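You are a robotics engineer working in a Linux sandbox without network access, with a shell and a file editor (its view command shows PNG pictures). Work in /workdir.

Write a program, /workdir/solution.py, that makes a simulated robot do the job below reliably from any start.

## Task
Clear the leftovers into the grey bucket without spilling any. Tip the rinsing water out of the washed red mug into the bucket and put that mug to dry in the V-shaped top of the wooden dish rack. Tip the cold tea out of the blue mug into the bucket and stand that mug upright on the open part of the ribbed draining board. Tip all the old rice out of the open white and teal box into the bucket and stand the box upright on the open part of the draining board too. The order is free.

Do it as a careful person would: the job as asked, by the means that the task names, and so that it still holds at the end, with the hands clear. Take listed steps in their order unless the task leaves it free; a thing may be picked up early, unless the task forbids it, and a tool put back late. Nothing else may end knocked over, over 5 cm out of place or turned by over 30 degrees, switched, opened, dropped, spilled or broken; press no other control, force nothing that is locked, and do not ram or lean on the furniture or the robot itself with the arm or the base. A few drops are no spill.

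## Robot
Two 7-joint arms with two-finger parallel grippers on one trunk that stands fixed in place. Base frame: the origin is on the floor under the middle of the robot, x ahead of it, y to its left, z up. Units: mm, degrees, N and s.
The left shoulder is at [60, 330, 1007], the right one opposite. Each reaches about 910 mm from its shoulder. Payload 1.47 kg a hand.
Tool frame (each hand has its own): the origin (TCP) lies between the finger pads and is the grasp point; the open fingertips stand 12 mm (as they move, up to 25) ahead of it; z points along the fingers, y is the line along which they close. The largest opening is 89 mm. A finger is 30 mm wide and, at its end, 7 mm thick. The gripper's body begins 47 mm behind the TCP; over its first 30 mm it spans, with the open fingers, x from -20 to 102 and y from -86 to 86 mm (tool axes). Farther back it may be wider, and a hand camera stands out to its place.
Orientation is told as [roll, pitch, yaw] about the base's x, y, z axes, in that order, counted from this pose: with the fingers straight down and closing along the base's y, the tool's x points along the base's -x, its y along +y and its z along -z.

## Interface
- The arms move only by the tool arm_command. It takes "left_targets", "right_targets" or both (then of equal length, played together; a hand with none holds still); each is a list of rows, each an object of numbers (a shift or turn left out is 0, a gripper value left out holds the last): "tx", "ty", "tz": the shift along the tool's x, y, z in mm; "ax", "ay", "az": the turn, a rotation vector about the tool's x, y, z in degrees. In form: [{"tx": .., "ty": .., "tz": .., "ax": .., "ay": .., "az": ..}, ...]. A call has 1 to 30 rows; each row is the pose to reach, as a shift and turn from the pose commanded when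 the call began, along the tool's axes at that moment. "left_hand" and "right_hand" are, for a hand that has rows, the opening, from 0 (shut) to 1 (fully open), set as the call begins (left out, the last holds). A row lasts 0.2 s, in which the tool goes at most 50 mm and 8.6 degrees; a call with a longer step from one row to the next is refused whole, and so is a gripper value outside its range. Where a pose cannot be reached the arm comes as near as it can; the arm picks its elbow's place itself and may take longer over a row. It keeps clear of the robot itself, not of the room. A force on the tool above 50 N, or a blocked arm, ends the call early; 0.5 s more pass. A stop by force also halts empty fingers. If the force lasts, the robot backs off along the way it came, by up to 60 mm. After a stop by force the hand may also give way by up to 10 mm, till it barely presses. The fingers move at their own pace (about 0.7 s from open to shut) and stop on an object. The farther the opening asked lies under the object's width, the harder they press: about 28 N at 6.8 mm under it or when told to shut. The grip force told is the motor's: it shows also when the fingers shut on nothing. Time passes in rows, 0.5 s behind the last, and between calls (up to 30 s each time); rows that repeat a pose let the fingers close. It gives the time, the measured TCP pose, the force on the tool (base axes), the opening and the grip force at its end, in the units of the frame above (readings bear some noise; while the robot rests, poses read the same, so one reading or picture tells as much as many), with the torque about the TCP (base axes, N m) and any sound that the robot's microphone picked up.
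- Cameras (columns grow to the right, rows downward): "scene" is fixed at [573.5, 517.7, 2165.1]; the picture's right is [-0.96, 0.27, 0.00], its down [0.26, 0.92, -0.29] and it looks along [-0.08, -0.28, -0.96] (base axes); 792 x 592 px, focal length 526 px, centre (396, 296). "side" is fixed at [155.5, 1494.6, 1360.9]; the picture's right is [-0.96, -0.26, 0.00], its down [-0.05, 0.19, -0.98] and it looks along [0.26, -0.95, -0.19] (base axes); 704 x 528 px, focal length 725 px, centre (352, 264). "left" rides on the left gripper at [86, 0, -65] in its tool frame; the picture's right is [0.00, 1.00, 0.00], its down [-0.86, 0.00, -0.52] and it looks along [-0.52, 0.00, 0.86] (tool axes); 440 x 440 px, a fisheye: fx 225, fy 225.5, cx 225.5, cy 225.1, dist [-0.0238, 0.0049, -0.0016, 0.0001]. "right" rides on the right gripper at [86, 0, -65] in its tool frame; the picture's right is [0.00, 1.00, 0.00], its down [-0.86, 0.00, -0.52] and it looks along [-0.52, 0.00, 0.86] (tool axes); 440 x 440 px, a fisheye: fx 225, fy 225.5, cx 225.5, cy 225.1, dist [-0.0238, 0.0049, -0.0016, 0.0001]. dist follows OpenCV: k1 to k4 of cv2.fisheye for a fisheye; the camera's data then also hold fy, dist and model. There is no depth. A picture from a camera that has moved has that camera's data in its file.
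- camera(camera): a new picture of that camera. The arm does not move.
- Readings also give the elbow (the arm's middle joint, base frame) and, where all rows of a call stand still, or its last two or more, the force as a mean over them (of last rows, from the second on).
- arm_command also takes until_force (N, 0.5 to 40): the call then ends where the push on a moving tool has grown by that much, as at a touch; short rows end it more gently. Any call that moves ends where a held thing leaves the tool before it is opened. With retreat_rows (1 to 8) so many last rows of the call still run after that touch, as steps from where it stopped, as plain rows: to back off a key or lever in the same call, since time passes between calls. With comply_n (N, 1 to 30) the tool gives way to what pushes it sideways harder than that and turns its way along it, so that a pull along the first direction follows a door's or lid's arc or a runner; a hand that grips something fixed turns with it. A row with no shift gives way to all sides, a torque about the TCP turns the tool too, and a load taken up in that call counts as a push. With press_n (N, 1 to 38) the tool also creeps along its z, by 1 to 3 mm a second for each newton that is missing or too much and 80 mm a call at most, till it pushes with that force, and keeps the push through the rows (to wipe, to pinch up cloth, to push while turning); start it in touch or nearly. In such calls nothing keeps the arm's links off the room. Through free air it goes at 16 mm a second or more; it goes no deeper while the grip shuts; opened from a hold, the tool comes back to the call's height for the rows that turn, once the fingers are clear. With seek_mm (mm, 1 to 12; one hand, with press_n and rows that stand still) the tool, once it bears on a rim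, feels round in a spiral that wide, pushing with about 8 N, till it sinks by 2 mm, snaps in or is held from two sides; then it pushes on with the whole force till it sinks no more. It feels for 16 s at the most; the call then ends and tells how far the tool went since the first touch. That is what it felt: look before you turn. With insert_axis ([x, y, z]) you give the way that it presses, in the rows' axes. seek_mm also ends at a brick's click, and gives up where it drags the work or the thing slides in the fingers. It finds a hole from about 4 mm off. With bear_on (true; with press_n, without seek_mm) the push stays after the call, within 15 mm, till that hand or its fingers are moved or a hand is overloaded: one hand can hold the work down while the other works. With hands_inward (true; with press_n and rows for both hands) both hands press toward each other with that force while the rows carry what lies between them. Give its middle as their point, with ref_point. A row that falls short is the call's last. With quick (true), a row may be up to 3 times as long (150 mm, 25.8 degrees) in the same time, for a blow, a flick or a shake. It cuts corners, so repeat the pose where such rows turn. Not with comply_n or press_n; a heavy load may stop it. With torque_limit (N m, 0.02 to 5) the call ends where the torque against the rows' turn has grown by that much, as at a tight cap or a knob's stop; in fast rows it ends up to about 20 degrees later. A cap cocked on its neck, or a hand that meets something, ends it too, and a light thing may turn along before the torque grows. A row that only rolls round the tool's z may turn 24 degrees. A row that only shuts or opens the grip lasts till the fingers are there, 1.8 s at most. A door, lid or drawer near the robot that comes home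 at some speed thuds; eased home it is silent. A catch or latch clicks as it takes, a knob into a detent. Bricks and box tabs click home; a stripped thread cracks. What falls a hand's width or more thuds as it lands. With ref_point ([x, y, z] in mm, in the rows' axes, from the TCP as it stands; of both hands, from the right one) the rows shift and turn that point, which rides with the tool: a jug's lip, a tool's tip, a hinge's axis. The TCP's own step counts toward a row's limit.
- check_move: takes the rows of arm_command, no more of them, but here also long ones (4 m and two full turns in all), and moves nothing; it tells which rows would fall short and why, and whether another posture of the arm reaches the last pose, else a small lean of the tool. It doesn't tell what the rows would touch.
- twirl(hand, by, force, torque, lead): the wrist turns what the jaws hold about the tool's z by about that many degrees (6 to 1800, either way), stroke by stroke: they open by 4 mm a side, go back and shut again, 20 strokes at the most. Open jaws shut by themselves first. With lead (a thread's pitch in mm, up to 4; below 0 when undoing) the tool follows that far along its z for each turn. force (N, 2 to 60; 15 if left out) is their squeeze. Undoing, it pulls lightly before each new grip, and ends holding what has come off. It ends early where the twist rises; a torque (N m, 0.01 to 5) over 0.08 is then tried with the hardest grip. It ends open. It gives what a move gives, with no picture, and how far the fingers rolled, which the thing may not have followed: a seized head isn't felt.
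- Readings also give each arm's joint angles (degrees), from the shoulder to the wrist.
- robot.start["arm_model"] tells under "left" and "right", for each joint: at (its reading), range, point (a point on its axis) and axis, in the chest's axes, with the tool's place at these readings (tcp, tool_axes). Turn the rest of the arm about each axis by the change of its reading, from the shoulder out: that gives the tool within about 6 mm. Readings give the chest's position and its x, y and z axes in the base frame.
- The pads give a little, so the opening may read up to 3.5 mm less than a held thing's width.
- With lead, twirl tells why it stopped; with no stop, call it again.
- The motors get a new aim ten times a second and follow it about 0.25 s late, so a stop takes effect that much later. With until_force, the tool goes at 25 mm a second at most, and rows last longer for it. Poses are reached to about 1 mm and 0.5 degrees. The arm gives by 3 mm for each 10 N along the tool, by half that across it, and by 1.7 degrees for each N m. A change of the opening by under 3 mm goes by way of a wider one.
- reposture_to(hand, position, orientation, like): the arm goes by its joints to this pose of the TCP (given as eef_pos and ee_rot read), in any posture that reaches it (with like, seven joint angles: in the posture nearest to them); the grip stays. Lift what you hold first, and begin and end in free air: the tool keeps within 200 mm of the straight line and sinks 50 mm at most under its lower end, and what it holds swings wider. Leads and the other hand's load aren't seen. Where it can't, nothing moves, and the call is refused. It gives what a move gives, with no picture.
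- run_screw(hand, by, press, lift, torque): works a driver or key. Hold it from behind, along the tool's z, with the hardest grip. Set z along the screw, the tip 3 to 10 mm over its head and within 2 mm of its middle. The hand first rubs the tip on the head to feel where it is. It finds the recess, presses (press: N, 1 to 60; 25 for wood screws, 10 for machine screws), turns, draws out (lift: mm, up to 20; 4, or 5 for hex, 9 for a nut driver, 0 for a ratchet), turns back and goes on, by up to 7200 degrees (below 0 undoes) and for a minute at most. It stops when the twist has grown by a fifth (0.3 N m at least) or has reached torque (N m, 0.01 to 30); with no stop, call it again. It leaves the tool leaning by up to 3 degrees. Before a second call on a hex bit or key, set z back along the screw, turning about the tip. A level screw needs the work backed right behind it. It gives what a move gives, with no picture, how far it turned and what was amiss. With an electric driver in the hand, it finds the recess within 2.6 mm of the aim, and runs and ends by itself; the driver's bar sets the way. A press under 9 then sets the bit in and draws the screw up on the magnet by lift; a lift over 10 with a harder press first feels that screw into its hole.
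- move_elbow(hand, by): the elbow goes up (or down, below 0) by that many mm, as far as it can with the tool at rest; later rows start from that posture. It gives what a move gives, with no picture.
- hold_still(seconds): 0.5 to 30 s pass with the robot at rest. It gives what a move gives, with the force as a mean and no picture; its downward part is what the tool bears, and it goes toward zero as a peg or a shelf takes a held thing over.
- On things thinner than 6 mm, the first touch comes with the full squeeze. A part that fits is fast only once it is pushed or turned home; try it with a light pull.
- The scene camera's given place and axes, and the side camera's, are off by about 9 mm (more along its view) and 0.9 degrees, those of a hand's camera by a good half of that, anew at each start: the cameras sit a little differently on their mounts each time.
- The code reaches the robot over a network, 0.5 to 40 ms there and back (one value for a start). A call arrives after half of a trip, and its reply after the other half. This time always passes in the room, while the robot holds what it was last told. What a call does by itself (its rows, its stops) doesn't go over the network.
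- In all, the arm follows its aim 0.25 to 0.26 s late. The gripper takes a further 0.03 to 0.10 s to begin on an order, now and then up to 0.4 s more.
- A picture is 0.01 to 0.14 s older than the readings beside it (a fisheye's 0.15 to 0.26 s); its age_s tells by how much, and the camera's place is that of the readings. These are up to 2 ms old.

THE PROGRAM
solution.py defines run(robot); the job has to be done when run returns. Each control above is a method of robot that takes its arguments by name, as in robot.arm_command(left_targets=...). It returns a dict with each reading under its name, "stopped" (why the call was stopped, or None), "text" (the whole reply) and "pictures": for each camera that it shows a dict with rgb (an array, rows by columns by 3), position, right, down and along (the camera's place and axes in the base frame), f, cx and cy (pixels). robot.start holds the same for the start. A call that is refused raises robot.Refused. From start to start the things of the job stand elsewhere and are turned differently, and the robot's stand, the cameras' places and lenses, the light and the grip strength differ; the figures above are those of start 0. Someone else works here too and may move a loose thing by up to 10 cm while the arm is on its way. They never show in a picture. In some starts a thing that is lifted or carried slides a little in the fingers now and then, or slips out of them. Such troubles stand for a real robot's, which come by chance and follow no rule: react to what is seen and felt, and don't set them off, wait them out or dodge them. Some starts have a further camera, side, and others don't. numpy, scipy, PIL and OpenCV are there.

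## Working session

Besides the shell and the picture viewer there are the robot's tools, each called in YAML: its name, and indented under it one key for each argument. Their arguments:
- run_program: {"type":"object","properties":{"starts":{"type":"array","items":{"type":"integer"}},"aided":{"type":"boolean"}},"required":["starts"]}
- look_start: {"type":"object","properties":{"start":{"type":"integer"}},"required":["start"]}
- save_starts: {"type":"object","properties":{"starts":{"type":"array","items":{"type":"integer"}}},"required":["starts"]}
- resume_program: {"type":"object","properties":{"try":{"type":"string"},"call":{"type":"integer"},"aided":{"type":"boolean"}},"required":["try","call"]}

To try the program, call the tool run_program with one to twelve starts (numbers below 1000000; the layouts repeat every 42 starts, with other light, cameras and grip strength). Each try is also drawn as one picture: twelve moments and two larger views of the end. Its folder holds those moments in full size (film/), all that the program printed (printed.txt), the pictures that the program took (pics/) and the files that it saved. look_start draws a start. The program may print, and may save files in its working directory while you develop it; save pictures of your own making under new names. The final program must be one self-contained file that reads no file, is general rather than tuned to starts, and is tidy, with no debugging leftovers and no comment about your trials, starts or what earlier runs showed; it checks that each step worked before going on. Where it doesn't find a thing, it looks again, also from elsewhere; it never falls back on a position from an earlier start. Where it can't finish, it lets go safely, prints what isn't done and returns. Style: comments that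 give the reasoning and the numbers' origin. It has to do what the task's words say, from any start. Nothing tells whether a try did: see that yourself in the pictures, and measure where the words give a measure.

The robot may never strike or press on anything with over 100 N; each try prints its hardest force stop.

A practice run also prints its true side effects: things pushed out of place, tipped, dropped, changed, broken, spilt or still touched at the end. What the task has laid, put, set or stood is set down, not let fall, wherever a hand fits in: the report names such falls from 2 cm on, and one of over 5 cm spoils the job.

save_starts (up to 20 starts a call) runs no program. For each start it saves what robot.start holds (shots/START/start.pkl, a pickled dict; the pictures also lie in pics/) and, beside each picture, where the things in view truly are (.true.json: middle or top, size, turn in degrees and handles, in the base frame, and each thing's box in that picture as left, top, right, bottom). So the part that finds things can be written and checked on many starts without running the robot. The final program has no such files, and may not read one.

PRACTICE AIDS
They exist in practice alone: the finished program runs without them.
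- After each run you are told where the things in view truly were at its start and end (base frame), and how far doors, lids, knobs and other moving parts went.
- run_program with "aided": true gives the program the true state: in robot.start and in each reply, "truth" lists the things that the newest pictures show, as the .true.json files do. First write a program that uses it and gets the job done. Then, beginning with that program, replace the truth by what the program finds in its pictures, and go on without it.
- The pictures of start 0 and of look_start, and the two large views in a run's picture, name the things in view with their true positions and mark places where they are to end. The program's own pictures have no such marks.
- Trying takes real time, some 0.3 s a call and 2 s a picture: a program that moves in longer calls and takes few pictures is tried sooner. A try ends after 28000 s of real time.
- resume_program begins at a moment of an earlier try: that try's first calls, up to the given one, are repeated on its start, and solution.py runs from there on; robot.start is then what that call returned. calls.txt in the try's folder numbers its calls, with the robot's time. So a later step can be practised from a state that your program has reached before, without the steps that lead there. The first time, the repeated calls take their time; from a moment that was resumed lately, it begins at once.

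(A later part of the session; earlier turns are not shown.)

```bash
cd /workdir; cat src/c_plan.py
```

```text
# --------------------------------------------------------------------------------------
# Planning: many candidate motions are played through at once, and the roomiest is taken
# --------------------------------------------------------------------------------------

STANDOFF = 95.0       # the hand looks from this far back along the fingers before it takes
LEAST_GAP = 4.0       # mm that every ball keeps from the room; 40 and more count as ample
CARRY_Z = BUCKET_RIM_Z + 40     # the foot of a carried thing clears the bucket and the mugs
MOST_DROOP = 1.0      # see Arm.droop
MOVING = ("take", "unseat", "hoist", "shift", "stand")
RACK_LEAN = 44.0      # the hand fits between the wings of the V at this lean, and little more
BEAM = 400            # candidates kept from one step of a plan to the next


class Candidates:
    """Motions being planned. Each has its waypoints, the first and the latest posture, its
    worst margin so far (0 to 1), a cost, and a hold: lean and roll of the hand, how far the
    TCP is short of the thing's axis, its height over the thing's foot, and the thing's
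    heading counted from the hand's."""

    def __init__(self, q, pose, hold):
        self.first, self.q, self.path, self.hold = q, q, pose[:, None], hold
        self.margin, self.cost = np.ones(len(q)), np.zeros(len(q))
        self.label = np.arange(len(q))

    def __len__(self):
        return len(self.q)

    def __getitem__(self, index):
        part = copy.copy(self)
        part.__dict__ = {key: value[index].copy() for key, value in self.__dict__.items()}
        return part

    @property
    def pose(self):
        return self.path[:, -1].copy()

    @property
    def merit(self):
        return self.margin - self.cost

    def best(self, count=1, each=None):
        """The best ones. With each, they stay varied: at most so many have one label, and
        the holds take turns."""
        def rank(kinds):
            return np.tril(kinds[:, None] == kinds).sum(1)
        order = np.argsort(-self.merit, kind="stable")
        if each and len(order) > count:
            order = order[rank(self.label[order]) <= each]
            holds = np.unique(self.hold[order], axis=0, return_inverse=True)[1].ravel()
            order = order[np.argsort(rank(holds), kind="stable")]
        return self[order[:count]]

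    def branch(self, options):
        """Every candidate with every option; the options come back column by column."""
        return (self[np.repeat(np.arange(len(self)), len(options))],
                np.tile(options, (len(self), 1)).T)


@dataclass
class Plan:
    """The chosen motion: the posture it begins in, the hold, and each stage's waypoints."""
    posture: np.ndarray
    hold: np.ndarray
    merit: float
    stages: dict


def holding_pose(foot, heading, hold):
    """Pose of the hand when the held thing stands upright on foot."""
    point = foot - level(heading) * hold[:, 2:3] + Z * hold[:, 3:4]
    return np.column_stack([point, heading, hold[:, :2]])


def in_hand(points, hold):
    """A held thing's points in the tool frame."""
    pose = holding_pose(np.zeros(3), np.zeros(len(hold)), hold)
    return (points @ turn(Z, hold[:, 4]).transpose(0, 2, 1) - pose[:, None, :3]) @ tool_axes(pose)


def backed_off(pose, distance):
    pose = pose.copy()
    pose[..., :3] -= distance * tool_axes(pose)[..., 2]
    return pose


def raised(pose, distance):
    pose = pose.copy()
    pose[..., 2] += distance
    return pose


def hinged(pose, hold, share):
    """A mug that has swung down in the fingers meets the V with the edge of its foot, which
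    touches both wings 27 mm below its axis. A hand that goes round that edge to pose turns
    the mug level again. This is where it is with a share of that turn still to go."""
    sag = share * np.maximum(90 - RACK_LEAN - hold[..., :1], 0)
    back, up = hold[..., 3:4], hold[..., 2:3] + 27
    pose = pose.copy()
    pose[..., :3] += (level(pose[..., 3]) * (back * (1 - cosd(sag)) + up * sind(sag))
                      + Z * (back * sind(sag) - up * (1 - cosd(sag))))
    return pose


def carried_along(path, old, new):
    """Waypoints that were planned for something at one place, for it at another."""
    return np.column_stack([new.outward(old.inward(path[:, :3])), path[:, 3] + wrap(new.yaw - old.yaw), path[:, 4:]])


def leg_turn(start, end):
    """An upper bound of the angle through which the tool turns on a leg."""
    heading, lean, roll = np.moveaxis(end[..., 3:] - start[..., 3:], -1, 0)
    return np.hypot(np.abs(heading) + np.abs(roll), lean)


def ball_gaps(a, radii_a, b, radii_b):
    square = (a * a).sum(-1)[..., None] + (b * b).sum(-1)[..., None, :] - 2 * a @ np.swapaxes(b, -1, -2)
    return (np.sqrt(np.abs(square)) - radii_a[:, None] - radii_b).min((1, 2))


def pouring_holds(thing):
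    """Holds that leave the mouth free, and their costs. The gripper's body begins 47 mm
    behind the TCP, which limits how deep a thing can be taken at each lean. A mug's handle
    has to pass between the fingers; for the rack it points at the hand, so that it ends on
    top, and the fingers stay short of the axis, so that the mug meets the V before they do."""
    if not thing.is_mug:
        holds = np.array([(lean, 0, 30, height, twist) for lean, height in ((62, 133), (70, 122), (78, 108))
                          for twist in (0, 180)], float)
        return holds, (holds[:, 3] - 108) / 100
    twists = np.arange(140, 221, 10)
    if not thing.to_rack:
        twists = np.r_[twists[::2], np.arange(-45, 46, 15)]
    holds = mesh([46], [0], [7 if thing.to_rack else 4], [MUG_HEIGHT - 19], twists)
    return holds, (wrap(2 * holds[:, 4]) / 170) ** 2


def moving_holds(thing):
    """Holds from above, which need little room but would be in the way of a stream. A mug
    with no room for a finger on one side is pinched by its wall on another."""
    if thing.is_mug:
        twists = np.r_[np.arange(-40, 41, 20), np.arange(140, 221, 20)]
        holds = np.vstack([mesh([0, 20, 36], [0], [0], [MUG_HEIGHT - 22], twists),
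                           mesh([0], [-90, 90], [MUG_RADIUS - 2], [MUG_HEIGHT - 20], np.arange(-120, 121, 30))])
    else:
        holds = np.vstack([mesh([0, 10], [0], [-24, 0, 24], [BOX_HEIGHT - 34], [0, 180]),
                           mesh([20, 40], [0], [36], [BOX_HEIGHT - 32], [0, 180])])
    return holds, np.where(pinches(holds), 0.5, (wrap(2 * holds[:, 4]) / 200) ** 2)


def pinches(hold):
    return np.abs(hold[..., 1]) == 90


class Planner:
    """Plans for one arm, while the other one stands still. Plans made before a grasp need
    some margin, so that they can still be adapted once the thing is in the hand."""

    def __init__(self, arm, room, other_balls, least_margin, rng):
        self.arm, self.room, self.other, self.least_margin, self.rng = arm, room, other_balls, least_margin, rng

    def gaps(self, q, load=None, skip=(), low=False):
        """Least distance of arm, hand and load (points in the tool frame) from the room and
        the robot. With low, the load and the fingers may touch what they are set on, and the
        load may go straight up or down however near its neighbours stand."""
        centres, radii, tcp, tool = self.arm.balls(q)
        free = len(radii) - FINGER_BALLS if low else None
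        if load is not None:
            centres = np.concatenate([centres, load @ tool.transpose(0, 2, 1) + tcp[:, None]], 1)
            radii = np.r_[radii, np.full(load.shape[1], -14.0 if low else 3.0)]

        def part(begin, end=None):
            return centres[:, begin:end], radii[begin:end]
        (moving, size), (high, high_size) = part(SHOULDER), part(SHOULDER, free)
        found = [(self.room.distance(moving, skip) - size).min(1),
                 (self.room.counter_distance(high) - high_size).min(1),
                 # The robot keeps clear of itself by leaving the path, so it gets a wider berth.
                 ball_gaps(*part(WRIST), *part(0, UPPER_ARM + 1)) - 15,
                 ball_gaps(*part(len(LINK_BALLS) + 1), *part(UPPER_ARM, WRIST)) - 15,
                 ball_gaps(moving, size, *self.other) - 35]
        if "rack" in skip:
            # Inside the V there is never much room; 3 mm have to count as ample.
            found.append(12 * (self.room.rack_distance(high) - high_size).min(1) + LEAST_GAP)
        return np.min(found, 0)

    def rate(self, ways, pose, rounds, load=None, skip=(), low=False):
        """Moves every candidate to its pose and tells which of them are still sound."""
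        q, miss, freedom = self.arm.solve(ways.q, pose, rounds)
        limit = np.minimum(q - self.arm.low, self.arm.high - q).min(1)
        gap = self.gaps(q, load, skip, low)
        # Near a joint's stop or a singular posture the arm swings its elbow unforeseeably.
        margin = np.min([(gap - LEAST_GAP) / 36, (limit - 3) / 21, (freedom - 0.06) / 0.13], 0)
        ways.q, ways.margin = q, np.minimum(ways.margin, margin)
        return (margin > self.least_margin) & (miss < 3)

    def advance(self, ways, to, thing=None, skip=(), low=False):
        """Adds a straight leg to the candidates and drops those that cannot go it."""
        if not len(ways):
            return ways
        ways = ways[:]
        load = None if thing is None else in_hand(thing.points, ways.hold)
        skip = (*skip, thing.name) if thing else skip
        start = ways.pose
        ways.path = np.concatenate([ways.path, to[:, None]], 1)
        steps = np.ceil(np.maximum(np.linalg.norm(to[:, :3] - start[:, :3], axis=1) / 35,
                                   leg_turn(start, to) / 14)).clip(1)
        alive = np.ones(len(ways), bool)
        for step in range(1, int(steps.max()) + 1):
            on = np.flatnonzero(alive & (steps >= step))
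            if not len(on):
                break
            part = ways[on]
            pose = start[on] + (to[on] - start[on]) * (step / steps[on, None])
            alive[on] = self.rate(part, pose, 2, None if load is None else load[on], skip, low)
            ways.cost[on] += np.abs(part.q - ways.q[on]).max(1) / 2500
            ways.q[on], ways.margin[on] = part.q, part.margin
        return ways[alive]

    def bearing(self, points):
        reach = points - self.arm.shoulder
        return np.degrees(np.arctan2(reach[..., 1], reach[..., 0]))

    def hand_gaps(self, pose, skip=()):
        """A quick test of the hand alone, before any posture is sought."""
        centres = HAND_BALLS[:, :3] @ tool_axes(pose).transpose(0, 2, 1) + pose[:, None, :3]
        return (self.room.distance(centres, skip) - HAND_BALLS[:, 3]).min(1)

    def postures(self, pose, hold, skip=()):
        """Candidates that begin at these poses, with the elbow up and to either side."""
        seeds = mesh([-60, -30, 0, 30, 60], [-120, 0, 120])
        index = np.repeat(np.flatnonzero(self.hand_gaps(pose, skip) > LEAST_GAP), len(seeds))
        swivel, wrist = np.tile(seeds, (len(index) // len(seeds), 1)).T
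        ways = Candidates(np.zeros((len(index), 7)), pose[index], hold[index])
        if not len(ways):
            return ways
        pose, ones, sense = ways.pose, np.ones(len(index)), self.arm.axes[0, 2]
        bearing = self.bearing(backed_off(pose, 250)[:, :3])
        q = np.column_stack([sense * (bearing + swivel), 5 * ones, -sense * swivel, 95 * ones,
                             0 * ones, 75 - pose[:, 4], wrist])
        ways.q, miss, _ = self.arm.solve(q, pose, 14)
        ways.label = index
        ways = ways[miss < 3]
        # Seeds that have led to one posture count once.
        ways = ways[np.unique(np.column_stack([ways.label, np.round(ways.q[:, [0, 4, 6]] / 20)]),
                              axis=0, return_index=True)[1]]
        if len(ways):
            ways = ways[self.rate(ways, ways.pose, 1, skip=skip)]
            ways.cost += 0.6 * (self.arm.droop(ways.q) > MOST_DROOP)
        ways.first = ways.q
        return ways

    def route(self, start, goal):
        """Postures that lead the empty hand from start to goal, or None. Two via postures are
        improved by trial, trading the way's length against coming within 50 mm of anything."""
        best = np.linspace(start, goal, 4)
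        share = np.linspace(0, 1, 11)[1:, None]
        at_ends = self.gaps(best[[0, 3]])
        for spread in (0, 30, 25, 18, 10, 6):
            ways = np.tile(best, (100 if spread else 1, 1, 1))
            ways[1:, 1:3] += spread * self.rng.normal(size=(len(ways) - 1, 2, 7))
            ways[1:, 1:3] = np.clip(ways[1:, 1:3], self.arm.low + 10, self.arm.high - 10)
            ways[1:, 1:3, 3] = np.clip(ways[1:, 1:3, 3], 45, 160)
            legs = np.diff(ways, axis=1)
            passed = (ways[:, :3, None] + share * legs[:, :, None]).reshape(-1, 7)
            gap, droop = self.gaps(passed).reshape(-1, 3, 10), self.arm.droop(passed).reshape(-1, 3, 10)
            length = np.linalg.norm(legs * (1, 1, 1, 1, 0.6, 0.6, 0.4), axis=2)
            cost = (length * (1 + (np.maximum(50 - gap, 0) ** 2 / 80 + 3 * (droop > MOST_DROOP)).mean(2))).sum(1)
            cost += 100 * np.maximum(12 - gap.min((1, 2)), 0)
            best, least = ways[cost.argmin()], gap[cost.argmin()].min()
            if spread == 0 and least > min(35, at_ends.min() - 2) and droop.max() < MOST_DROOP:
                return best[3:]
        return best[1:] if least > min(12, at_ends.min()) - 2 else None

    # The stages of a job. Each takes candidates as the stage before has left them.

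    def take(self, thing, ways):
        """From the standoff along the fingers to the thing."""
        return self.advance(ways, backed_off(ways.pose, -STANDOFF), skip=(thing.name,)).best(2 * BEAM, each=4)

    def unseat(self, thing, ways):
        """A short lift that tries the grip: what slips now has not far to fall."""
        return self.advance(ways, raised(ways.pose, 50), thing, low=True)

    def lift(self, thing, ways):
        pose = ways.pose
        pose[:, 2] = CARRY_Z + ways.hold[:, 3]
        return self.advance(ways, pose, thing, low=True).best(BEAM, each=3)

    def to_bucket(self, thing, ways):
        bucket = self.room.bucket.point
        ways, (veer,) = ways.branch(mesh([-50, -25, 0, 25, 50]))
        heading = ways.pose[:, 3] + wrap(self.bearing(bucket) + veer - ways.pose[:, 3])
        foot = bucket + Z * (CARRY_Z - COUNTER_Z) - level(heading) * 15
        return self.advance(ways, holding_pose(foot, heading, ways.hold), thing).best(BEAM, each=4)

    def tip(self, thing, ways):
        """A roll of the hand while it comes nearly level. The hand stays above the mouth and
        the lip is on its far side, so nothing runs over it. That takes a hand that leans,
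        and the pads have to be on the wall, not on the rim or the flaps. The more it leans,
        the less it has to roll, and the less the weight swings the thing between the pads."""
        ways = ways[(ways.hold[:, 0] > 10) & (ways.hold[:, 3] < thing.highest_hold)]
        ways, (side, lean) = ways.branch(mesh([-1, 1], [72, 84]))
        ways.cost += (84 - lean) / 80
        grip = ways.hold[:, 0]
        lean = np.maximum(lean, thing.tilt + 1 - grip)
        roll = side * np.degrees(np.arccos(np.clip(
            (cosd(thing.tilt) - cosd(grip) * cosd(lean)) / (sind(grip) * sind(lean)), -1, 1)))
        return self.swing(thing, ways, lean, roll).best(BEAM // 2, each=3)

    def right(self, thing, ways):
        """Back upright."""
        return self.swing(thing, ways, ways.hold[:, 0], ways.hold[:, 1])

    def swing(self, thing, ways, lean, roll):
        """Turns the hand in four legs. The mouth stays over the bucket's middle, a little to
        the side that the stream leaves, and nothing comes within 35 mm of the rim's height."""
        ways.aim = np.column_stack([lean, roll])
        for legs_left in (4, 3, 2, 1):
            if not len(ways):
                break
            pose = ways.pose
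            pose[:, 4:] += (ways.aim - pose[:, 4:]) / legs_left
            axes = tool_axes(pose).transpose(0, 2, 1)
            foot, mouth = np.moveaxis(in_hand(np.array([0 * Z, thing.height * Z]), ways.hold) @ axes, 1, 0)
            lowest = np.minimum((in_hand(thing.points, ways.hold) @ axes)[..., 2].min(1),
                                ((HAND_BALLS[:, :3] @ axes)[..., 2] - HAND_BALLS[:, 3]).min(1))
            pose[:, :3] = self.room.bucket.point - mouth - 30 * (mouth - foot) / thing.height
            pose[:, 2] = BUCKET_RIM_Z + 35 - lowest
            ways = self.advance(ways, pose, thing)
        return ways

    def free_spots(self, thing, middle, half, step):
        """Feet and headings with the thing inside a rectangle of the sink's frame and clear of
        all else, and costs for coming near the border or a neighbour."""
        spots = mesh(*(np.arange(-(h // step), h // step + 1) * step + m for m, h in zip(middle, half)),
                     [0], np.arange(-180, 180, 15))
        body = spots[:, None, :3] + thing.points @ turn(Z, spots[:, 3]).transpose(0, 2, 1)
        inside = (half - np.abs(body[:, thing.points[:, 2] == 0, :2] - middle)).min((1, 2))
        spots, body, inside = spots[inside > 4], body[inside > 4], inside[inside > 4]
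        gap = self.room.distance(self.room.sink.outward(body), (thing.name,)).min(1)
        costs = np.maximum(22 - inside, 0) / 70 + np.maximum(45 - gap, 0) / 70
        spots, costs = spots[gap > 12], costs[gap > 12]
        return self.room.sink.outward(spots[:, :3]), spots[:, 3] + self.room.sink.yaw, costs

    def across(self, thing, ways):
        """Level to above ways.down, if need be after drawing back from the tap."""
        ways, (back,) = ways.branch(mesh([0, 70]))
        ways.cost += back / 700
        pose = ways.pose
        pose[:, :3] -= back[:, None] * level(self.room.sink.yaw)
        ways = self.advance(ways, pose, thing)
        return self.advance(ways, np.column_stack([ways.down[:, :2], ways.pose[:, 2], ways.down[:, 3:]]), thing)

    def to_spots(self, thing, ways, feet, yaws, costs):
        """Level to over one of the spots. Hands that point away from the shoulder reach best,
        so a spread of those is tried."""
        ways, (spot,) = ways.best(30, each=1).branch(mesh(np.arange(len(feet))))
        spot = spot.astype(int)
        heading = ways.pose[:, 3] + wrap(yaws[spot] - ways.hold[:, 4] - ways.pose[:, 3])
        ways.cost += costs[spot]
        ways.down = holding_pose(feet[spot], heading, ways.hold)
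        rank = (np.abs(wrap(heading - self.bearing(feet[spot]))) / 200 - ways.merit
                + 0.3 * self.rng.random(len(spot)))
        ways = ways[np.argsort(rank)[:8 * BEAM]]
        if len(ways):
            ways = ways[np.minimum(self.hand_gaps(ways.down, (thing.name,)), self.hand_gaps(
                backed_off(ways.down, STANDOFF), (thing.name,))) > 2 * LEAST_GAP][:BEAM]
        return self.across(thing, ways)

    def to_board(self, thing, ways):
        """The first of two things goes to the far corner, to leave room for the second."""
        feet, yaws, costs = self.free_spots(thing, BOARD_MIDDLE, BOARD_HALF, 16)
        if any(not (other.done or other.to_rack or other is thing) for other in self.room.things):
            costs += 0.5 - (self.room.sink.inward(feet)[:, :2] - BOARD_MIDDLE) @ (0.9, -0.4) / 130
        return self.to_spots(thing, ways, feet, yaws, costs)

    def to_rack(self, thing, ways):
        """The mug is laid along the V, handle up and mouth toward the robot."""
        rack = self.room.rack
        ways, (along, front) = ways.best(60, each=2).branch(mesh([-105, -75, -45, -15], [0, 90]))
        now, (short, height), ones = ways.pose, ways.hold[:, 2:4].T, np.ones(len(ways))
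        seat = np.column_stack([along - (height - MUG_HEIGHT / 2), SEAT[0] * ones, SEAT[1] + np.maximum(short, 7)])
        ways.down = np.column_stack([rack.outward(seat), now[:, 3] + wrap(rack.yaw - now[:, 3]), RACK_LEAN * ones,
                                     now[:, 5] + wrap(180 - now[:, 5])])
        ways.cost += np.maximum(-75 - along, 0) / 300
        # The mug is to pass the near wing's edge even if it should swing down on the way.
        ways.over = hinged(ways.down, ways.hold, 1)
        ways.over[:, 2] = ways.down[:, 2] + 150
        # Up first, as that wing is higher than the bucket, and perhaps round the tap's front.
        up = now.copy()
        up[:, :2] += (ways.down[:, :2] - now[:, :2]) * 0.3 - level(rack.yaw)[:2] * front[:, None]
        up[:, 2] = ways.over[:, 2]
        up[:, 4] = (now[:, 4] + RACK_LEAN) / 2
        ways = self.advance(ways, up, thing)
        return self.advance(ways, ways.over, thing)

    def stand(self, thing, ways, skip=()):
        """Down, and back along the fingers."""
        ways = self.advance(ways, ways.down, thing, skip, low=True)
        return self.advance(ways, backed_off(ways.pose, STANDOFF), None, (*skip, thing.name), low=True)

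    def lay(self, thing, ways):
        for share in (1, 0.5):
            ways = self.advance(ways, hinged(ways.down, ways.hold, share), thing, ("rack",), low=True)
        return self.stand(thing, ways, ("rack",))

    def hoist(self, thing, ways):
        """Stays just off the worktop, or rises over the neighbours."""
        ways, (high,) = ways.branch(mesh([0, 1]))
        ways.cost += 0.1 * high
        pose = ways.pose
        pose[:, 2] = np.where(high, CARRY_Z + ways.hold[:, 3], pose[:, 2])
        return self.advance(ways, pose, thing, low=True)

    def shift(self, thing, ways):
        """To one of the thing's better places, turning either way."""
        ways, (x, y, yaw, cost) = ways.best(40, each=2).branch(thing.better_places)
        ways.cost += cost
        heading = ways.pose[:, 3] + wrap(yaw - ways.hold[:, 4] - ways.pose[:, 3])
        ways.down = holding_pose(np.column_stack([x, y, np.full_like(x, COUNTER_Z)]), heading, ways.hold)
        ways, (extra,) = ways.branch(mesh([-360, 0, 360]))
        ways.down[:, 3] += extra
        ways = ways[np.abs(ways.down[:, 3] - ways.pose[:, 3]) < 230]
        return self.across(thing, ways)

    def play(self, thing, ways, stages):
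        """The candidates that get through the stages, and where each stage ends in their paths."""
        ends = [0]
        for stage in stages:
            if len(ways):
                ways = getattr(self, stage)(thing, ways)
            ends.append(ways.path.shape[1] - 1)
        return ways, ends

    def choose(self, thing, ways, stages):
        ways, ends = self.play(thing, ways, stages)
        if not len(ways):
            return None
        best = ways.best()
        return Plan(best.first[0], best.hold[0], best.merit[0],
                    {stage: best.path[0, a:b + 1] for stage, a, b in zip(stages, ends, ends[1:])})

    def standoffs(self, thing, feet, yaws, holds, costs):
        grasp = holding_pose(feet, wrap(yaws - holds[:, 4]), holds)
        ways = self.postures(backed_off(grasp, STANDOFF), holds, (thing.name,))
        ways.cost += costs[ways.label]
        return ways

    def from_place(self, thing, holds, costs, stages, near):
        """A plan for the thing where it stands, if possible from a posture like near."""
        ways = self.standoffs(thing, thing.place.point, thing.place.yaw, holds, costs)
        ways.cost += np.minimum(np.abs(ways.q - near).max(1), 60) / 400
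        return self.choose(thing, ways, stages)

    def direct(self, thing, near):
        """All that is left to do with the thing, in one hold."""
        return self.from_place(thing, *pouring_holds(thing), thing.stages, near)

    def regrasp(self, thing, near):
        """Sets the thing down turned and shifted, so that it can then be done in one hold."""
        feet, yaws, costs = self.free_spots(thing, *thing.home, 40)
        holds, _ = pouring_holds(thing)
        holds = holds[wrap(2 * holds[:, 4]) == 0]
        spot, hold = mesh(np.arange(len(feet)), np.arange(len(holds))).astype(int).T
        veer = np.abs(wrap(yaws[spot] - holds[hold, 4] - self.bearing(feet[spot])))
        costs = costs[spot] + np.linalg.norm(feet[spot] - thing.place.point, axis=1) / 1000
        keep = np.argsort(costs + veer / 100 + 0.4 * self.rng.random(len(spot)))[:250]
        spot = spot[keep]
        ways = self.standoffs(thing, feet[spot], yaws[spot], holds[hold[keep]], costs[keep])
        ways = self.play(thing, ways, thing.stages)[0].best(20, each=1)
        spot = spot[ways.label]
        thing.better_places = np.column_stack([feet[spot, :2], yaws[spot], 1 - ways.merit])
        return self.from_place(thing, *moving_holds(thing), MOVING, near) if len(ways) else None

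    def open_places(self, thing):
        """Places with much room round them, toward the front, where the walls and the tap are far."""
        feet, yaws, costs = self.free_spots(thing, *thing.home, 30)
        costs += np.linalg.norm(self.room.sink.inward(feet)[:, :2] - thing.home[0] + (30, 0), axis=1) / 200
        keep = np.argsort(costs + 0.3 * self.rng.random(len(costs)))[:50]
        return np.column_stack([feet[keep, :2], yaws[keep], costs[keep]])

    def clear(self, thing, near):
        """Only gets the thing out of a corner, so that more can be done with it afterward."""
        places = self.open_places(thing)
        thing.better_places = places[np.linalg.norm(places[:, :2] - thing.place.point[:2], axis=1) > 40]
        return self.from_place(thing, *moving_holds(thing), MOVING, near)

    def viewpoint(self, target, near, avoid):
        """A posture in which the camera has the target a little above the picture's middle,
        and is not where it has looked from before (avoid); None if there is none. A slanting
        view shows the walls as well as the mouth, and a folded arm cannot move on freely."""
        heading, lean, distance = mesh(self.bearing(target) + np.arange(-60, 61, 20), [25, 45, 65], [260, 340]).T
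        pose = np.column_stack([np.zeros((len(lean), 3)), heading, lean, 0 * lean])
        axes = tool_axes(pose)
        eye = target - distance[:, None] * (axes @ (-sind(15), 0, cosd(15)))
        pose[:, :3] = eye - axes @ CAMERA_PLACE
        ways = self.postures(pose, np.zeros((len(pose), 5)))
        ways.cost += (np.abs(ways.q - near).max(1) / 300 + np.maximum(ways.q[:, 3] - 130, 0) / 30
                      + np.maximum(45 - lean[ways.label], 0) / 60)
        for place in avoid:
            ways.cost += np.maximum(1.5 - np.linalg.norm(eye[ways.label] - place, axis=1) / 120, 0)
        return ways.best().q[0] if len(ways) else None
```

```bash
cd /workdir; cat src/d_see.py
```

```text
# --------------------------------------------------------------------------------------
# Seeing: shapes of known size are moved about until they match the hand cameras' pictures
# --------------------------------------------------------------------------------------

COLOURS = ("red", "blue", "teal", "wood", "dark")


def soft(value, middle, width):
    """Goes from 0 to 1 as the value passes the middle."""
    return 0.5 + 0.5 * np.tanh((value - middle) / width)


def colour_maps(rgb):
    """How much each pixel is of each of the COLOURS. Ratios of the channels do not change
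    with the light, and the cast is taken from the palest pixels, which are the white sink
    and the white gripper."""
    light = np.log(cv2.GaussianBlur(rgb.astype(np.float32), (0, 0), 0.7) + 8)
    warm, cool, value = light[..., 0] - light[..., 1], light[..., 2] - light[..., 1], light.mean(-1)
    white = np.percentile(value, 93)
    pale = (value > white - 0.5) & (np.hypot(warm, cool) < 0.2)
    if pale.any():
        warm, cool = warm - np.median(warm[pale]), cool - np.median(cool[pale])
    return np.dstack([
        soft(warm + 0.9 * cool, 0.15, 0.08) * soft(warm, 0.25, 0.08),
        soft(cool, 0.1, 0.05) * soft(-warm, 0.14, 0.06),
        soft(-warm - 2.5 * np.abs(cool), 0.15, 0.1),
        soft(-cool, 0.17, 0.06) * soft(warm, 0.08, 0.04),
        1 - soft(value, white - 0.85, 0.15)]).astype(np.float32)


def edge_field(rgb, scale):
    """Each pixel's edge as a complex number of length up to 1 with twice the angle of its
    gradient, so that both polarities agree and mere texture averages out."""
    smooth = cv2.GaussianBlur(np.sqrt(rgb.astype(np.float32)), (0, 0), 0.8 * scale)
    gradient = scale * (np.gradient(smooth, axis=1) + 1j * np.gradient(smooth, axis=0))
    return (gradient ** 2).sum(-1) / ((np.abs(gradient) ** 2).sum(-1) + 0.35)


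class View:
    """A fisheye picture and the camera's pose, ready for matching."""
    DIRECTIONS = 16

    def __init__(self, picture, eye, axes, of="room"):
        """Left out are the black corners, and the gripper unless the view is of its "fingers".
        A view of its "load" leaves out only its body, and is so near that edges are broad."""
        self.picture, self.eye, self.axes = picture, eye, axes
        rgb = np.asarray(picture["rgb"])
        row, column = np.indices(rgb.shape[:2])
        row, column = row - picture["cy"], column - picture["cx"]
        usable = cv2.erode((rgb.max(-1) > 5).astype(np.uint8), np.ones((3, 3))) | (np.hypot(row, column) < 215)
        usable = usable & (np.hypot(row, column) < 240)
        if of != "fingers":
            usable = usable & (row < (138 if of == "load" else 120))
        if of == "room":
            usable = usable & ((row < 32 + 2 * np.maximum(np.abs(column) - 125, 0)) | (np.abs(column) < 68))
        self.usable = usable.astype(np.float32)
        self.field = edge_field(rgb, 2.0 if of == "load" else 1.0) * self.usable
        self.colours = dict(zip(COLOURS, cv2.split(colour_maps(rgb))))
        self.spread = {}

    def edges(self, radius):
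        """For each direction, stacked one under the other: how strong an edge runs that way
        within so many pixels. To save memory, -1 to 1 are kept as the bytes 0 to 254."""
        if radius not in self.spread:
            disc = cv2.getStructuringElement(cv2.MORPH_ELLIPSE, (2 * radius + 1,) * 2)
            layers = [(-self.field * np.exp(-2j * np.pi * k / self.DIRECTIONS)).real.astype(np.float32)
                      for k in range(self.DIRECTIONS)]
            layers = [cv2.dilate(cv2.GaussianBlur(layer, (0, 0), 0.8), disc) for layer in layers]
            self.spread[radius] = np.vstack([cv2.convertScaleAbs(cv2.blur(layer, (radius | 1,) * 2), alpha=127, beta=127)
                                             for layer in layers])
        return self.spread[radius]

    def project(self, points):
        """Pixels as complex numbers, by OpenCV's fisheye model."""
        x, y, z = np.moveaxis(((points - self.eye) @ self.axes).astype(np.float32), -1, 0)
        off = np.hypot(x, y) + 1e-6
        angle = np.minimum(np.arctan2(off, z), 1.6)
        lens, square = self.picture, angle * angle
        k = np.asarray(lens["dist"], np.float32)
        scale = angle * (1 + square * (k[0] + square * (k[1] + square * (k[2] + square * k[3])))) / off
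        return x * scale * lens["f"] + lens["cx"] + 1j * (y * scale * lens["fy"] + lens["cy"])

    def without(self, points):
        """The same picture, blind to what lies in the outline of these points."""
        pixels = self.project(points)
        hull = cv2.convexHull(np.column_stack([pixels.real, pixels.imag]).round().astype(np.int32))
        rest = copy.copy(self)
        rest.usable = cv2.erode(cv2.fillConvexPoly(self.usable.copy(), hull, 0), np.ones((3, 3)))
        return rest

    @staticmethod
    def sample(image, pixels):
        return cv2.remap(image, pixels.real.astype(np.float32), pixels.imag.astype(np.float32), cv2.INTER_LINEAR)

    def match(self, shape, axes, origins, slack):
        """For a batch of poses of the shape: the sum of its probes' agreements and how many of
        them are in view, both weighted. Edges may be off by slack mm."""
        distance = np.linalg.norm(self.eye - origins - axes @ shape[0].points.mean(0), axis=1)
        radius = min((0, 1, 2, 3, 5, 8), key=lambda r: abs(r - slack * self.picture["f"] / np.median(distance)))
        eyes = rotate(axes.transpose(0, 2, 1), self.eye - origins)
        total, seen = np.zeros(len(axes)), np.zeros(len(axes))
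        for probes in shape:
            points = probes.points @ axes.transpose(0, 2, 1) + origins[:, None]
            pixels = self.project(points)
            weight = self.sample(self.usable, pixels) * probes.weight / len(probes.points)
            sight = eyes[:, None] - probes.points
            sight /= np.linalg.norm(sight, axis=-1, keepdims=True)
            if probes.inside:
                rise = (probes.inside.height - probes.points[:, 2:]) / np.maximum(sight[..., 2:], 0.01)
                weight = weight * probes.inside.in_mouth(probes.points + sight * rise)
            if probes.colour:
                agreement = probes.sign * self.sample(self.colours[probes.colour], pixels)
            else:
                along = self.project(points + probes.tangents @ axes.transpose(0, 2, 1)) - pixels
                layer = np.round(np.angle(along) / np.pi * self.DIRECTIONS) % self.DIRECTIONS
                agreement = self.sample(self.edges(radius), pixels + 1j * layer * len(self.usable)) / 127 - 1
                # An edge that points at the camera is short in the picture, and counts less.
                length = np.sqrt(1.001 - (sight * probes.tangents).sum(-1) ** 2)
                weight, sight = weight * length, sight / length[..., None]
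            if probes.normals is not None:
                facing = (sight * probes.normals).sum(-1)
                weight = weight * np.clip(1.5 - 6 * np.abs(facing) if probes.outline else 4 * facing - 0.2, 0, 1)
            total += (weight * agreement).sum(1)
            seen += weight.sum(1) * (probes.sign > 0)
        return total, seen


@dataclass
class Probes:
    """Points of a shape that should lie on an edge along their tangents, or have a colour
    (with sign -1 it counts against them). With normals they count only when seen from that
    side or, as the outline of a round wall, when the sight grazes them. Those inside a thing
    count only when seen through its mouth."""
    points: np.ndarray
    tangents: np.ndarray = None
    colour: str = None
    sign: float = 1.0
    normals: np.ndarray = None
    weight: float = 1.0
    outline: bool = False
    inside: Thing = None


def strokes(lines, spacing):
    """Evenly spaced points on straight lines, and their directions."""
    points, tangents = [], []
    for start, end in np.array(lines, float):
        length = np.linalg.norm(end - start)
        count = max(round(length / spacing), 1)
        points.append(start + (np.arange(count)[:, None] + 0.5) / count * (end - start))
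        tangents.append(np.tile((end - start) / length, (count, 1)))
    return np.vstack(points), np.vstack(tangents)


def circle(radius, z, count, **options):
    return Probes(ring(radius, z, count), np.cross(Z, ring(1, 0, count)), **options)


def rate_poses(shape, views, axes, origins, slack):
    """Mean agreement over the views. A little weight on no agreement keeps a barely seen
    pose from winning."""
    total, seen = np.zeros((2, len(axes)))
    for begin in range(0, len(axes), 1000):
        part = slice(begin, begin + 1000)
        for view in views:
            agreement, count = view.match(shape, axes[part], origins[part], slack)
            total[part] += agreement
            seen[part] += count
    return total / (seen + 0.2 * sum(probes.weight for probes in shape if probes.sign > 0))


def fit(shape, views, pose_of, grid, steps, count=8):
    """The parameters that match best, with their agreement, best first. The grid is searched
    with slack for its steps in mm, which come first, then its highest peaks are climbed in ever smaller steps."""
    steps = np.array(steps, float)
    scores = rate_poses(shape, views, *pose_of(grid), 0.5 * steps[:2].max())
    peaks = []
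    for _ in range(count):
        peaks.append(grid[scores.argmax()])
        scores[(np.abs(grid - peaks[-1]) <= 1.5 * steps).all(1)] = -np.inf
    peaks, each = np.array(peaks), np.arange(count)
    around = mesh(*[[0, -1, 1] if step else [0] for step in steps]) * steps
    for scale, slack in ((0.5, 0.3), (0.25, 0.15), (0.12, 0), (0.05, 0)):
        for _ in range(8):
            trials = peaks[:, None] + scale * around
            scores = rate_poses(shape, views, *pose_of(np.vstack(trials)), slack * steps[:2].max())
            scores = scores.reshape(count, -1)
            pick = scores.argmax(1)
            peaks, scores = trials[each, pick], scores[each, pick]
            if not pick.any():
                break
    order = np.argsort(-scores)
    return peaks[order], scores[order]


def upright(places):
    """Poses from rows of x, y and heading, standing on the worktop."""
    return turn(Z, places[:, 2]), np.column_stack([places[:, :2], np.full(len(places), COUNTER_Z)])


def camera_shift(pictures):
    """How far the camera sits from its nominal place, in its own axes, going by where it sees
    the open fingers. They are black and the same in all pictures, so they stand out in the
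    brightest value of each pixel. The mount's error in angle is mostly taken up too."""
    picture = dict(pictures[0], rgb=np.max([one["rgb"] for one in pictures], 0))
    outline = np.array([((-12, 44.4, 11.4), (12, 44.4, 11.4)), ((-14.5, 44.4, 8), (-14.5, 44.4, -16)),
                        ((15, 47.5, 11.1), (15, 50.5, 11.1)), ((15, 51.65, 10), (15, 51.65, 0)),
                        ((15, 52.7, -5), (15, 52.7, -20))])
    fingers = [Probes(*strokes(np.vstack([outline, outline * (1, -1, 1)]), 1.5))]
    shifts, scores = fit(fingers, [View(picture, CAMERA_PLACE, CAMERA_AXES, of="fingers")],
                         lambda shifts: (np.tile(np.eye(3), (len(shifts), 1, 1)), -shifts @ CAMERA_AXES.T),
                         mesh(np.arange(-12, 13, 1.5), np.arange(-12, 13, 1.5), np.arange(-21, 22, 3)), (1.5, 1.5, 3))
    NOTE("shift", shifts[0], scores[0])
    return shifts[0] if scores[0] > 0.4 else np.zeros(3)


def wall(radius, heights, count, inside=False):
    """Points on a round wall, and their normals."""
    points = np.vstack([ring(radius, z, count) for z in heights])
    return dict(points=points, normals=points * (1, 1, 0) / (-radius if inside else radius))


def mug_shape(colour):
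    """Glazed in its colour outside, and white on the rim and inside."""
    return [Probes(**wall(MUG_RADIUS, (30, 60, 84), 12), colour=colour, weight=3),
            circle(MUG_RADIUS - 0.5, MUG_HEIGHT - 1, 28, weight=2), circle(MUG_RADIUS - 3, MUG_HEIGHT, 20),
            Probes(**wall(MUG_RADIUS, (25, 55, 80), 16), tangents=np.tile(Z, (48, 1)), outline=True, weight=5),
            Probes(**wall(MUG_RADIUS - 3, (84,), 12, inside=True), colour=colour, sign=-1),
            Probes(**wall(MUG_RADIUS - 3, (84,), 12, inside=True), colour="wood", sign=-1)]


def handle_shape(colour):
    bow = np.array([(42, 0, 77), (54, 0, 79), (66, 0, 73), (72, 0, 60), (69, 0, 45), (58, 0, 30), (42, 0, 20)])
    points, tangents = strokes(np.stack([bow[:-1], bow[1:]], 1), 4)
    sides = np.vstack([points + 6.5 * Y, points - 6.5 * Y])
    return [Probes(points, colour=colour), Probes(sides, np.vstack([tangents, tangents]), weight=0.7)]


def rectangle(length, width, z):
    corners = np.array([(1, 1, 0), (-1, 1, 0), (-1, -1, 0), (1, -1, 0)]) * (length / 2, width / 2, 0) + z * Z
    return np.stack([corners, np.roll(corners, -1, 0)], 1)


def box_shape():
    """White, with a teal band at the foot of its wide faces. The flaps lean in, so the dark
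    opening is smaller than the body."""
    def faces(along, across, heights):
        wide = mesh(along, [-1, 1], heights)
        narrow = mesh([-1, 1], across, heights)
        return dict(points=np.vstack([wide, narrow]) * (BOX_FACES[0] / 2, BOX_FACES[1] / 2, 1),
                    normals=np.vstack([wide * Y, narrow * X]))
    foot, along = strokes(rectangle(*BOX_FACES, 1), 14)
    rim, round_rim = strokes(rectangle(*BOX_MOUTH, BOX_HEIGHT + 1), 8)
    return [Probes(rim, round_rim, normals=Z, weight=2.5), Probes(rim, round_rim, normals=np.cross(round_rim, Z)),
            Probes(foot, along, normals=np.cross(along, Z)),
            Probes(**faces([-1, 1], [-1, 1], [25, 60, 95, 125]), tangents=np.tile(Z, (32, 1)), weight=3),
            Probes(**faces([-0.8, 0, 0.8], [-0.5, 0.5], [90, 140]), colour="wood", sign=-1, weight=3),
            Probes(**faces([-0.8, 0.8], [], [10, 30, 50]), colour="teal", weight=1.5)]


def sink_shape():
    """The white sink's front and left edges, against the wooden worktop."""
    def border(inset):
        return strokes([((inset, -950, 4), (inset, -inset, 4)), ((inset, -inset, 4), (420, -inset, 4))], 18)
    left = strokes([((10, 0, 4), (330, 0, 4))], 12)
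    return [Probes(*border(0)), Probes(*left, weight=0.5), Probes(border(16)[0], colour="wood", sign=-1),
            Probes(border(-16)[0], colour="wood"), Probes(left[0] + 16 * Y, colour="wood", weight=0.5),
            Probes(left[0] - 16 * Y, colour="wood", sign=-1, weight=0.5)]


def bucket_shape():
    rim = BUCKET_RIM_Z - COUNTER_Z
    return [circle(BUCKET_RADIUS, rim, 60), circle(BUCKET_RADIUS - 6, rim, 60),
            Probes(ring(BUCKET_RADIUS - 30, rim, 24), colour="dark", weight=0.3)]


def rack_shape():
    """The outer edges of the rails, the frames at both ends, and free space round them."""
    def rails(*places):
        return strokes([((-175, y, z), (195, y, z)) for y, z in places], 14)

    def frames(x):
        return strokes([((x, -30, 168), (x, -125, 270))], 10)
    front = strokes([((-197, 110, 25), (-197, -120, 262)), ((-182, 25, 150), (-182, 130, 238))], 14)[0]
    return [Probes(*rails((190, 79), (141, 238)), weight=3), Probes(*rails((-130, 274))),
            Probes(*frames(-203), weight=0.5), Probes(*frames(-191), weight=0.5), Probes(*frames(207), weight=0.3),
            Probes(rails((180, 75), (132, 234), (-120, 262))[0], colour="wood"),
            Probes(front, colour="wood", weight=0.5),
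            Probes(rails((204, 79), (-145, 290))[0], colour="wood", sign=-1),
            Probes(np.vstack([frames(-222)[0], frames(232)[0]]), colour="wood", sign=-1, weight=0.5)]


def search(shape, views, middle, half, step, yaws=(0,), yaw_step=0):
    """The best places for a shape on the worktop, within a square and among the headings,
    with their agreements."""
    reach = np.arange(-(half // step), half // step + 1) * step
    found, scores = fit(shape, views, upright, mesh(middle[0] + reach, middle[1] + reach, yaws), (step, step, yaw_step))
    return [Place(*one) for one in found], scores


def handle_heading(colour, views, place):
    """Where the mug's colour sticks out of its body's outline, and how much of the handle shows
    there. A handle that the body hides says nothing, so the sum counts and not the mean."""
    body = place.outward(np.vstack([ring(MUG_RADIUS + 2, z, 24) for z in (0, MUG_HEIGHT)]))
    yaws = np.arange(-180, 180, 1.5)
    poses = upright(mesh([place.x], [place.y], yaws))
    glaze, sides = (sum(view.without(body).match([probes], *poses, 0)[0] for view in views) for probes in handle_shape(colour))
    pick = (glaze + sides).argmax()
    return yaws[pick], glaze[pick]


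def find_mug(thing, views, middle, half):
    """Rim and outline tell a mug, and the glaze on its wall or its handle tells which one."""
    shape, found = mug_shape(thing.colour), []
    for place, score in zip(*search(shape, views, middle, half, 7)):
        place.yaw, handle = handle_heading(thing.colour, views, place)
        glaze = handle + sum(view.match(shape[:1], np.eye(3)[None], place.point[None], 0)[0][0] for view in views)
        found.append((score + 0.1 * min(glaze, 1), place, score, glaze, handle))
    _, place, score, glaze, handle = max(found, key=lambda one: one[0])
    NOTE("find", thing.name, place, score, glaze, handle)
    if handle < 0.08:
        # A hidden handle is where it was, unless the mug has been moved.
        if thing.place is None or place.apart(thing.place) > 10:
            return None
        place.yaw = thing.place.yaw
    return place if score > 0.18 and glaze > 0.25 else None


def find_box(thing, views, middle, half):
    (place, *_), (score, *_) = search(box_shape(), views, middle, half, 10, np.arange(0, 180, 10), 10)
    NOTE("find", thing.name, place, score)
    if thing.place is not None:
        place.yaw = thing.place.yaw + wrap(2 * (place.yaw - thing.place.yaw)) / 2
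    return place if score > 0.29 else None


def find_thing(thing, views, middle, half):
    """Where the thing stands upright, or None."""
    return (find_mug if thing.is_mug else find_box)(thing, views, middle, half)


def find_sink(views):
    """Its front left corner lies before the robot's left shoulder."""
    (place, *_), (score, *_) = search(sink_shape(), views, (300, 410), 160, 12, np.arange(-8, 9, 2), 2)
    NOTE("sink", place, score)
    return place if score > 0.45 else None


def find_bucket(views, middle, half):
    (place, *_), (score, *_) = search(bucket_shape(), views, middle, half, 7)
    NOTE("bucket", place, score)
    return place if score > 0.2 else None


def find_rack(views, middle, half):
    (place, *_), (score, *_) = search(rack_shape(), views, middle, half, 10, np.arange(-30, 31, 3), 3)
    NOTE("rack", place, score)
    return place if score > 0.35 else None


def track(shape, view, place, places, steps, least_score, least_shift):
    """The new place of something that has been moved, or None. Much of it is hidden when the
    hand is over it, so a new place has to fit well, and clearly better than the old one."""
    best = fit(shape, [view], upright, places, steps)[0][0]
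    old, new = rate_poses(shape, [view], *upright(np.array([(place.x, place.y, place.yaw), best])), 3)
    NOTE("track", best - (place.x, place.y, place.yaw), old, new)
    moved = place.apart(Place(*best)) > least_shift or abs(best[2] - place.yaw) > 4
    return Place(*best) if moved and new > max(old + 0.12, least_score) else None


def track_bucket(view, room):
    """The basin leaves it little room to move in."""
    places = room.sink.outward(BASIN_MIDDLE + mesh(np.arange(-42, 43, 7), np.arange(-77, 78, 7), [0])) * (1, 1, 0)
    return track(bucket_shape(), view, room.bucket, places, (7, 7, 0), 0.42, 20)


def track_rack(view, rack):
    """From just over the V its ends are out of sight, and a shift along it does no harm."""
    offsets = mesh([0], np.arange(-105, 106, 5), np.arange(-20, 21, 2))
    places = np.column_stack([rack.outward(offsets)[:, :2], rack.yaw + offsets[:, 2]])
    return track(rack_shape(), view, rack, places, (0, 5, 2), 0.25, 12)


def lies_in_rack(thing, views, rack):
    """Whether the mug is seen lying along the V, down in its seat."""
    def lying(seats):
        axes = turn(Z, rack.yaw + seats[:, 3]) @ turn(Y, -90.0)
        return axes, rack.outward(seats[:, :3]) - axes[..., 2] * MUG_HEIGHT / 2
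    grid = mesh(np.arange(-170, 171, 6), SEAT[0] + np.arange(-12, 13, 6), SEAT[1] + np.arange(-12, 13, 6), [0])
    seats, scores = fit(mug_shape(thing.colour), views, lying, grid, (6, 6, 6, 6))
    NOTE("lying", seats[0], scores[0])
    return scores[0] > 0.22 and np.hypot(*(seats[0, 1:3] - SEAT)) < 20


def inside_shape(thing):
    """What shows of a held thing, whose mouth faces the camera. The mouth alone would fit
    two tilts; the bottom, or the wall where that is hidden, tells them apart."""
    if thing.is_mug:
        glaze, *_, lining, _ = mug_shape(thing.colour)
        return [circle(MUG_RADIUS - 0.5, MUG_HEIGHT - 1, 48, weight=2), glaze, lining,
                circle(MUG_RADIUS - 5, 16, 24, weight=2, inside=thing),
                Probes(**wall(MUG_RADIUS, (20, 45, 70), 16), tangents=np.tile(Z, (48, 1)), outline=True, weight=5)]
    mouth = rectangle(*BOX_MOUTH_NEAR, BOX_HEIGHT + 1)
    return [Probes(*strokes(mouth, 4), weight=2), Probes(*strokes(mouth[1::2], 4)),
            Probes(*strokes(rectangle(BOX_FACES[0] - 3, BOX_FACES[1] - 3, 14), 8), weight=1.2, inside=thing)]


def measure_hold(thing, view, tcp, axes, hold):
    """The hold as it is now, or None. Between flat pads a thing can only slide and swing in
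    their plane; a sideways shift is fitted too, to take up the camera's error."""
    def holds(rows):
        return np.column_stack([rows[:, 2], 0 * rows[:, 2], rows[:, :2], np.full(len(rows), hold[4])])

    def held(rows):
        pose = holding_pose(np.zeros(3), np.zeros(len(rows)), holds(rows))
        turned = axes @ tool_axes(pose).transpose(0, 2, 1)
        return turned, tcp - rotate(turned, pose[:, :3]) + rows[:, 3:] * axes[:, 1]
    before, steps = np.array([[*hold[[2, 3, 0]], 0]]), (3, 3, 4, 1.5)
    grid = before + mesh(np.arange(-24, 25, 3), np.arange(-21, 49, 3), np.arange(-48, 49, 4), [0])
    shape = inside_shape(thing)
    rows, scores = map(np.concatenate, zip(fit(shape, [view], held, before, steps, 1), fit(shape, [view], held, grid, steps)))
    # A thing's inner edges can mimic its mouth, so a big change has to fit clearly better.
    # And farther along than the grid goes, the pads would not have it any more.
    change = np.abs(rows - before)
    pick = (scores - np.minimum(change.max(1) / 200, 0.12) - (change[:, 0] > 25)).argmax()
    NOTE("hold", holds(rows)[pick], scores[pick], scores[0], scores[1])
    return holds(rows)[pick] if scores[pick] > 0.25 else None
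```

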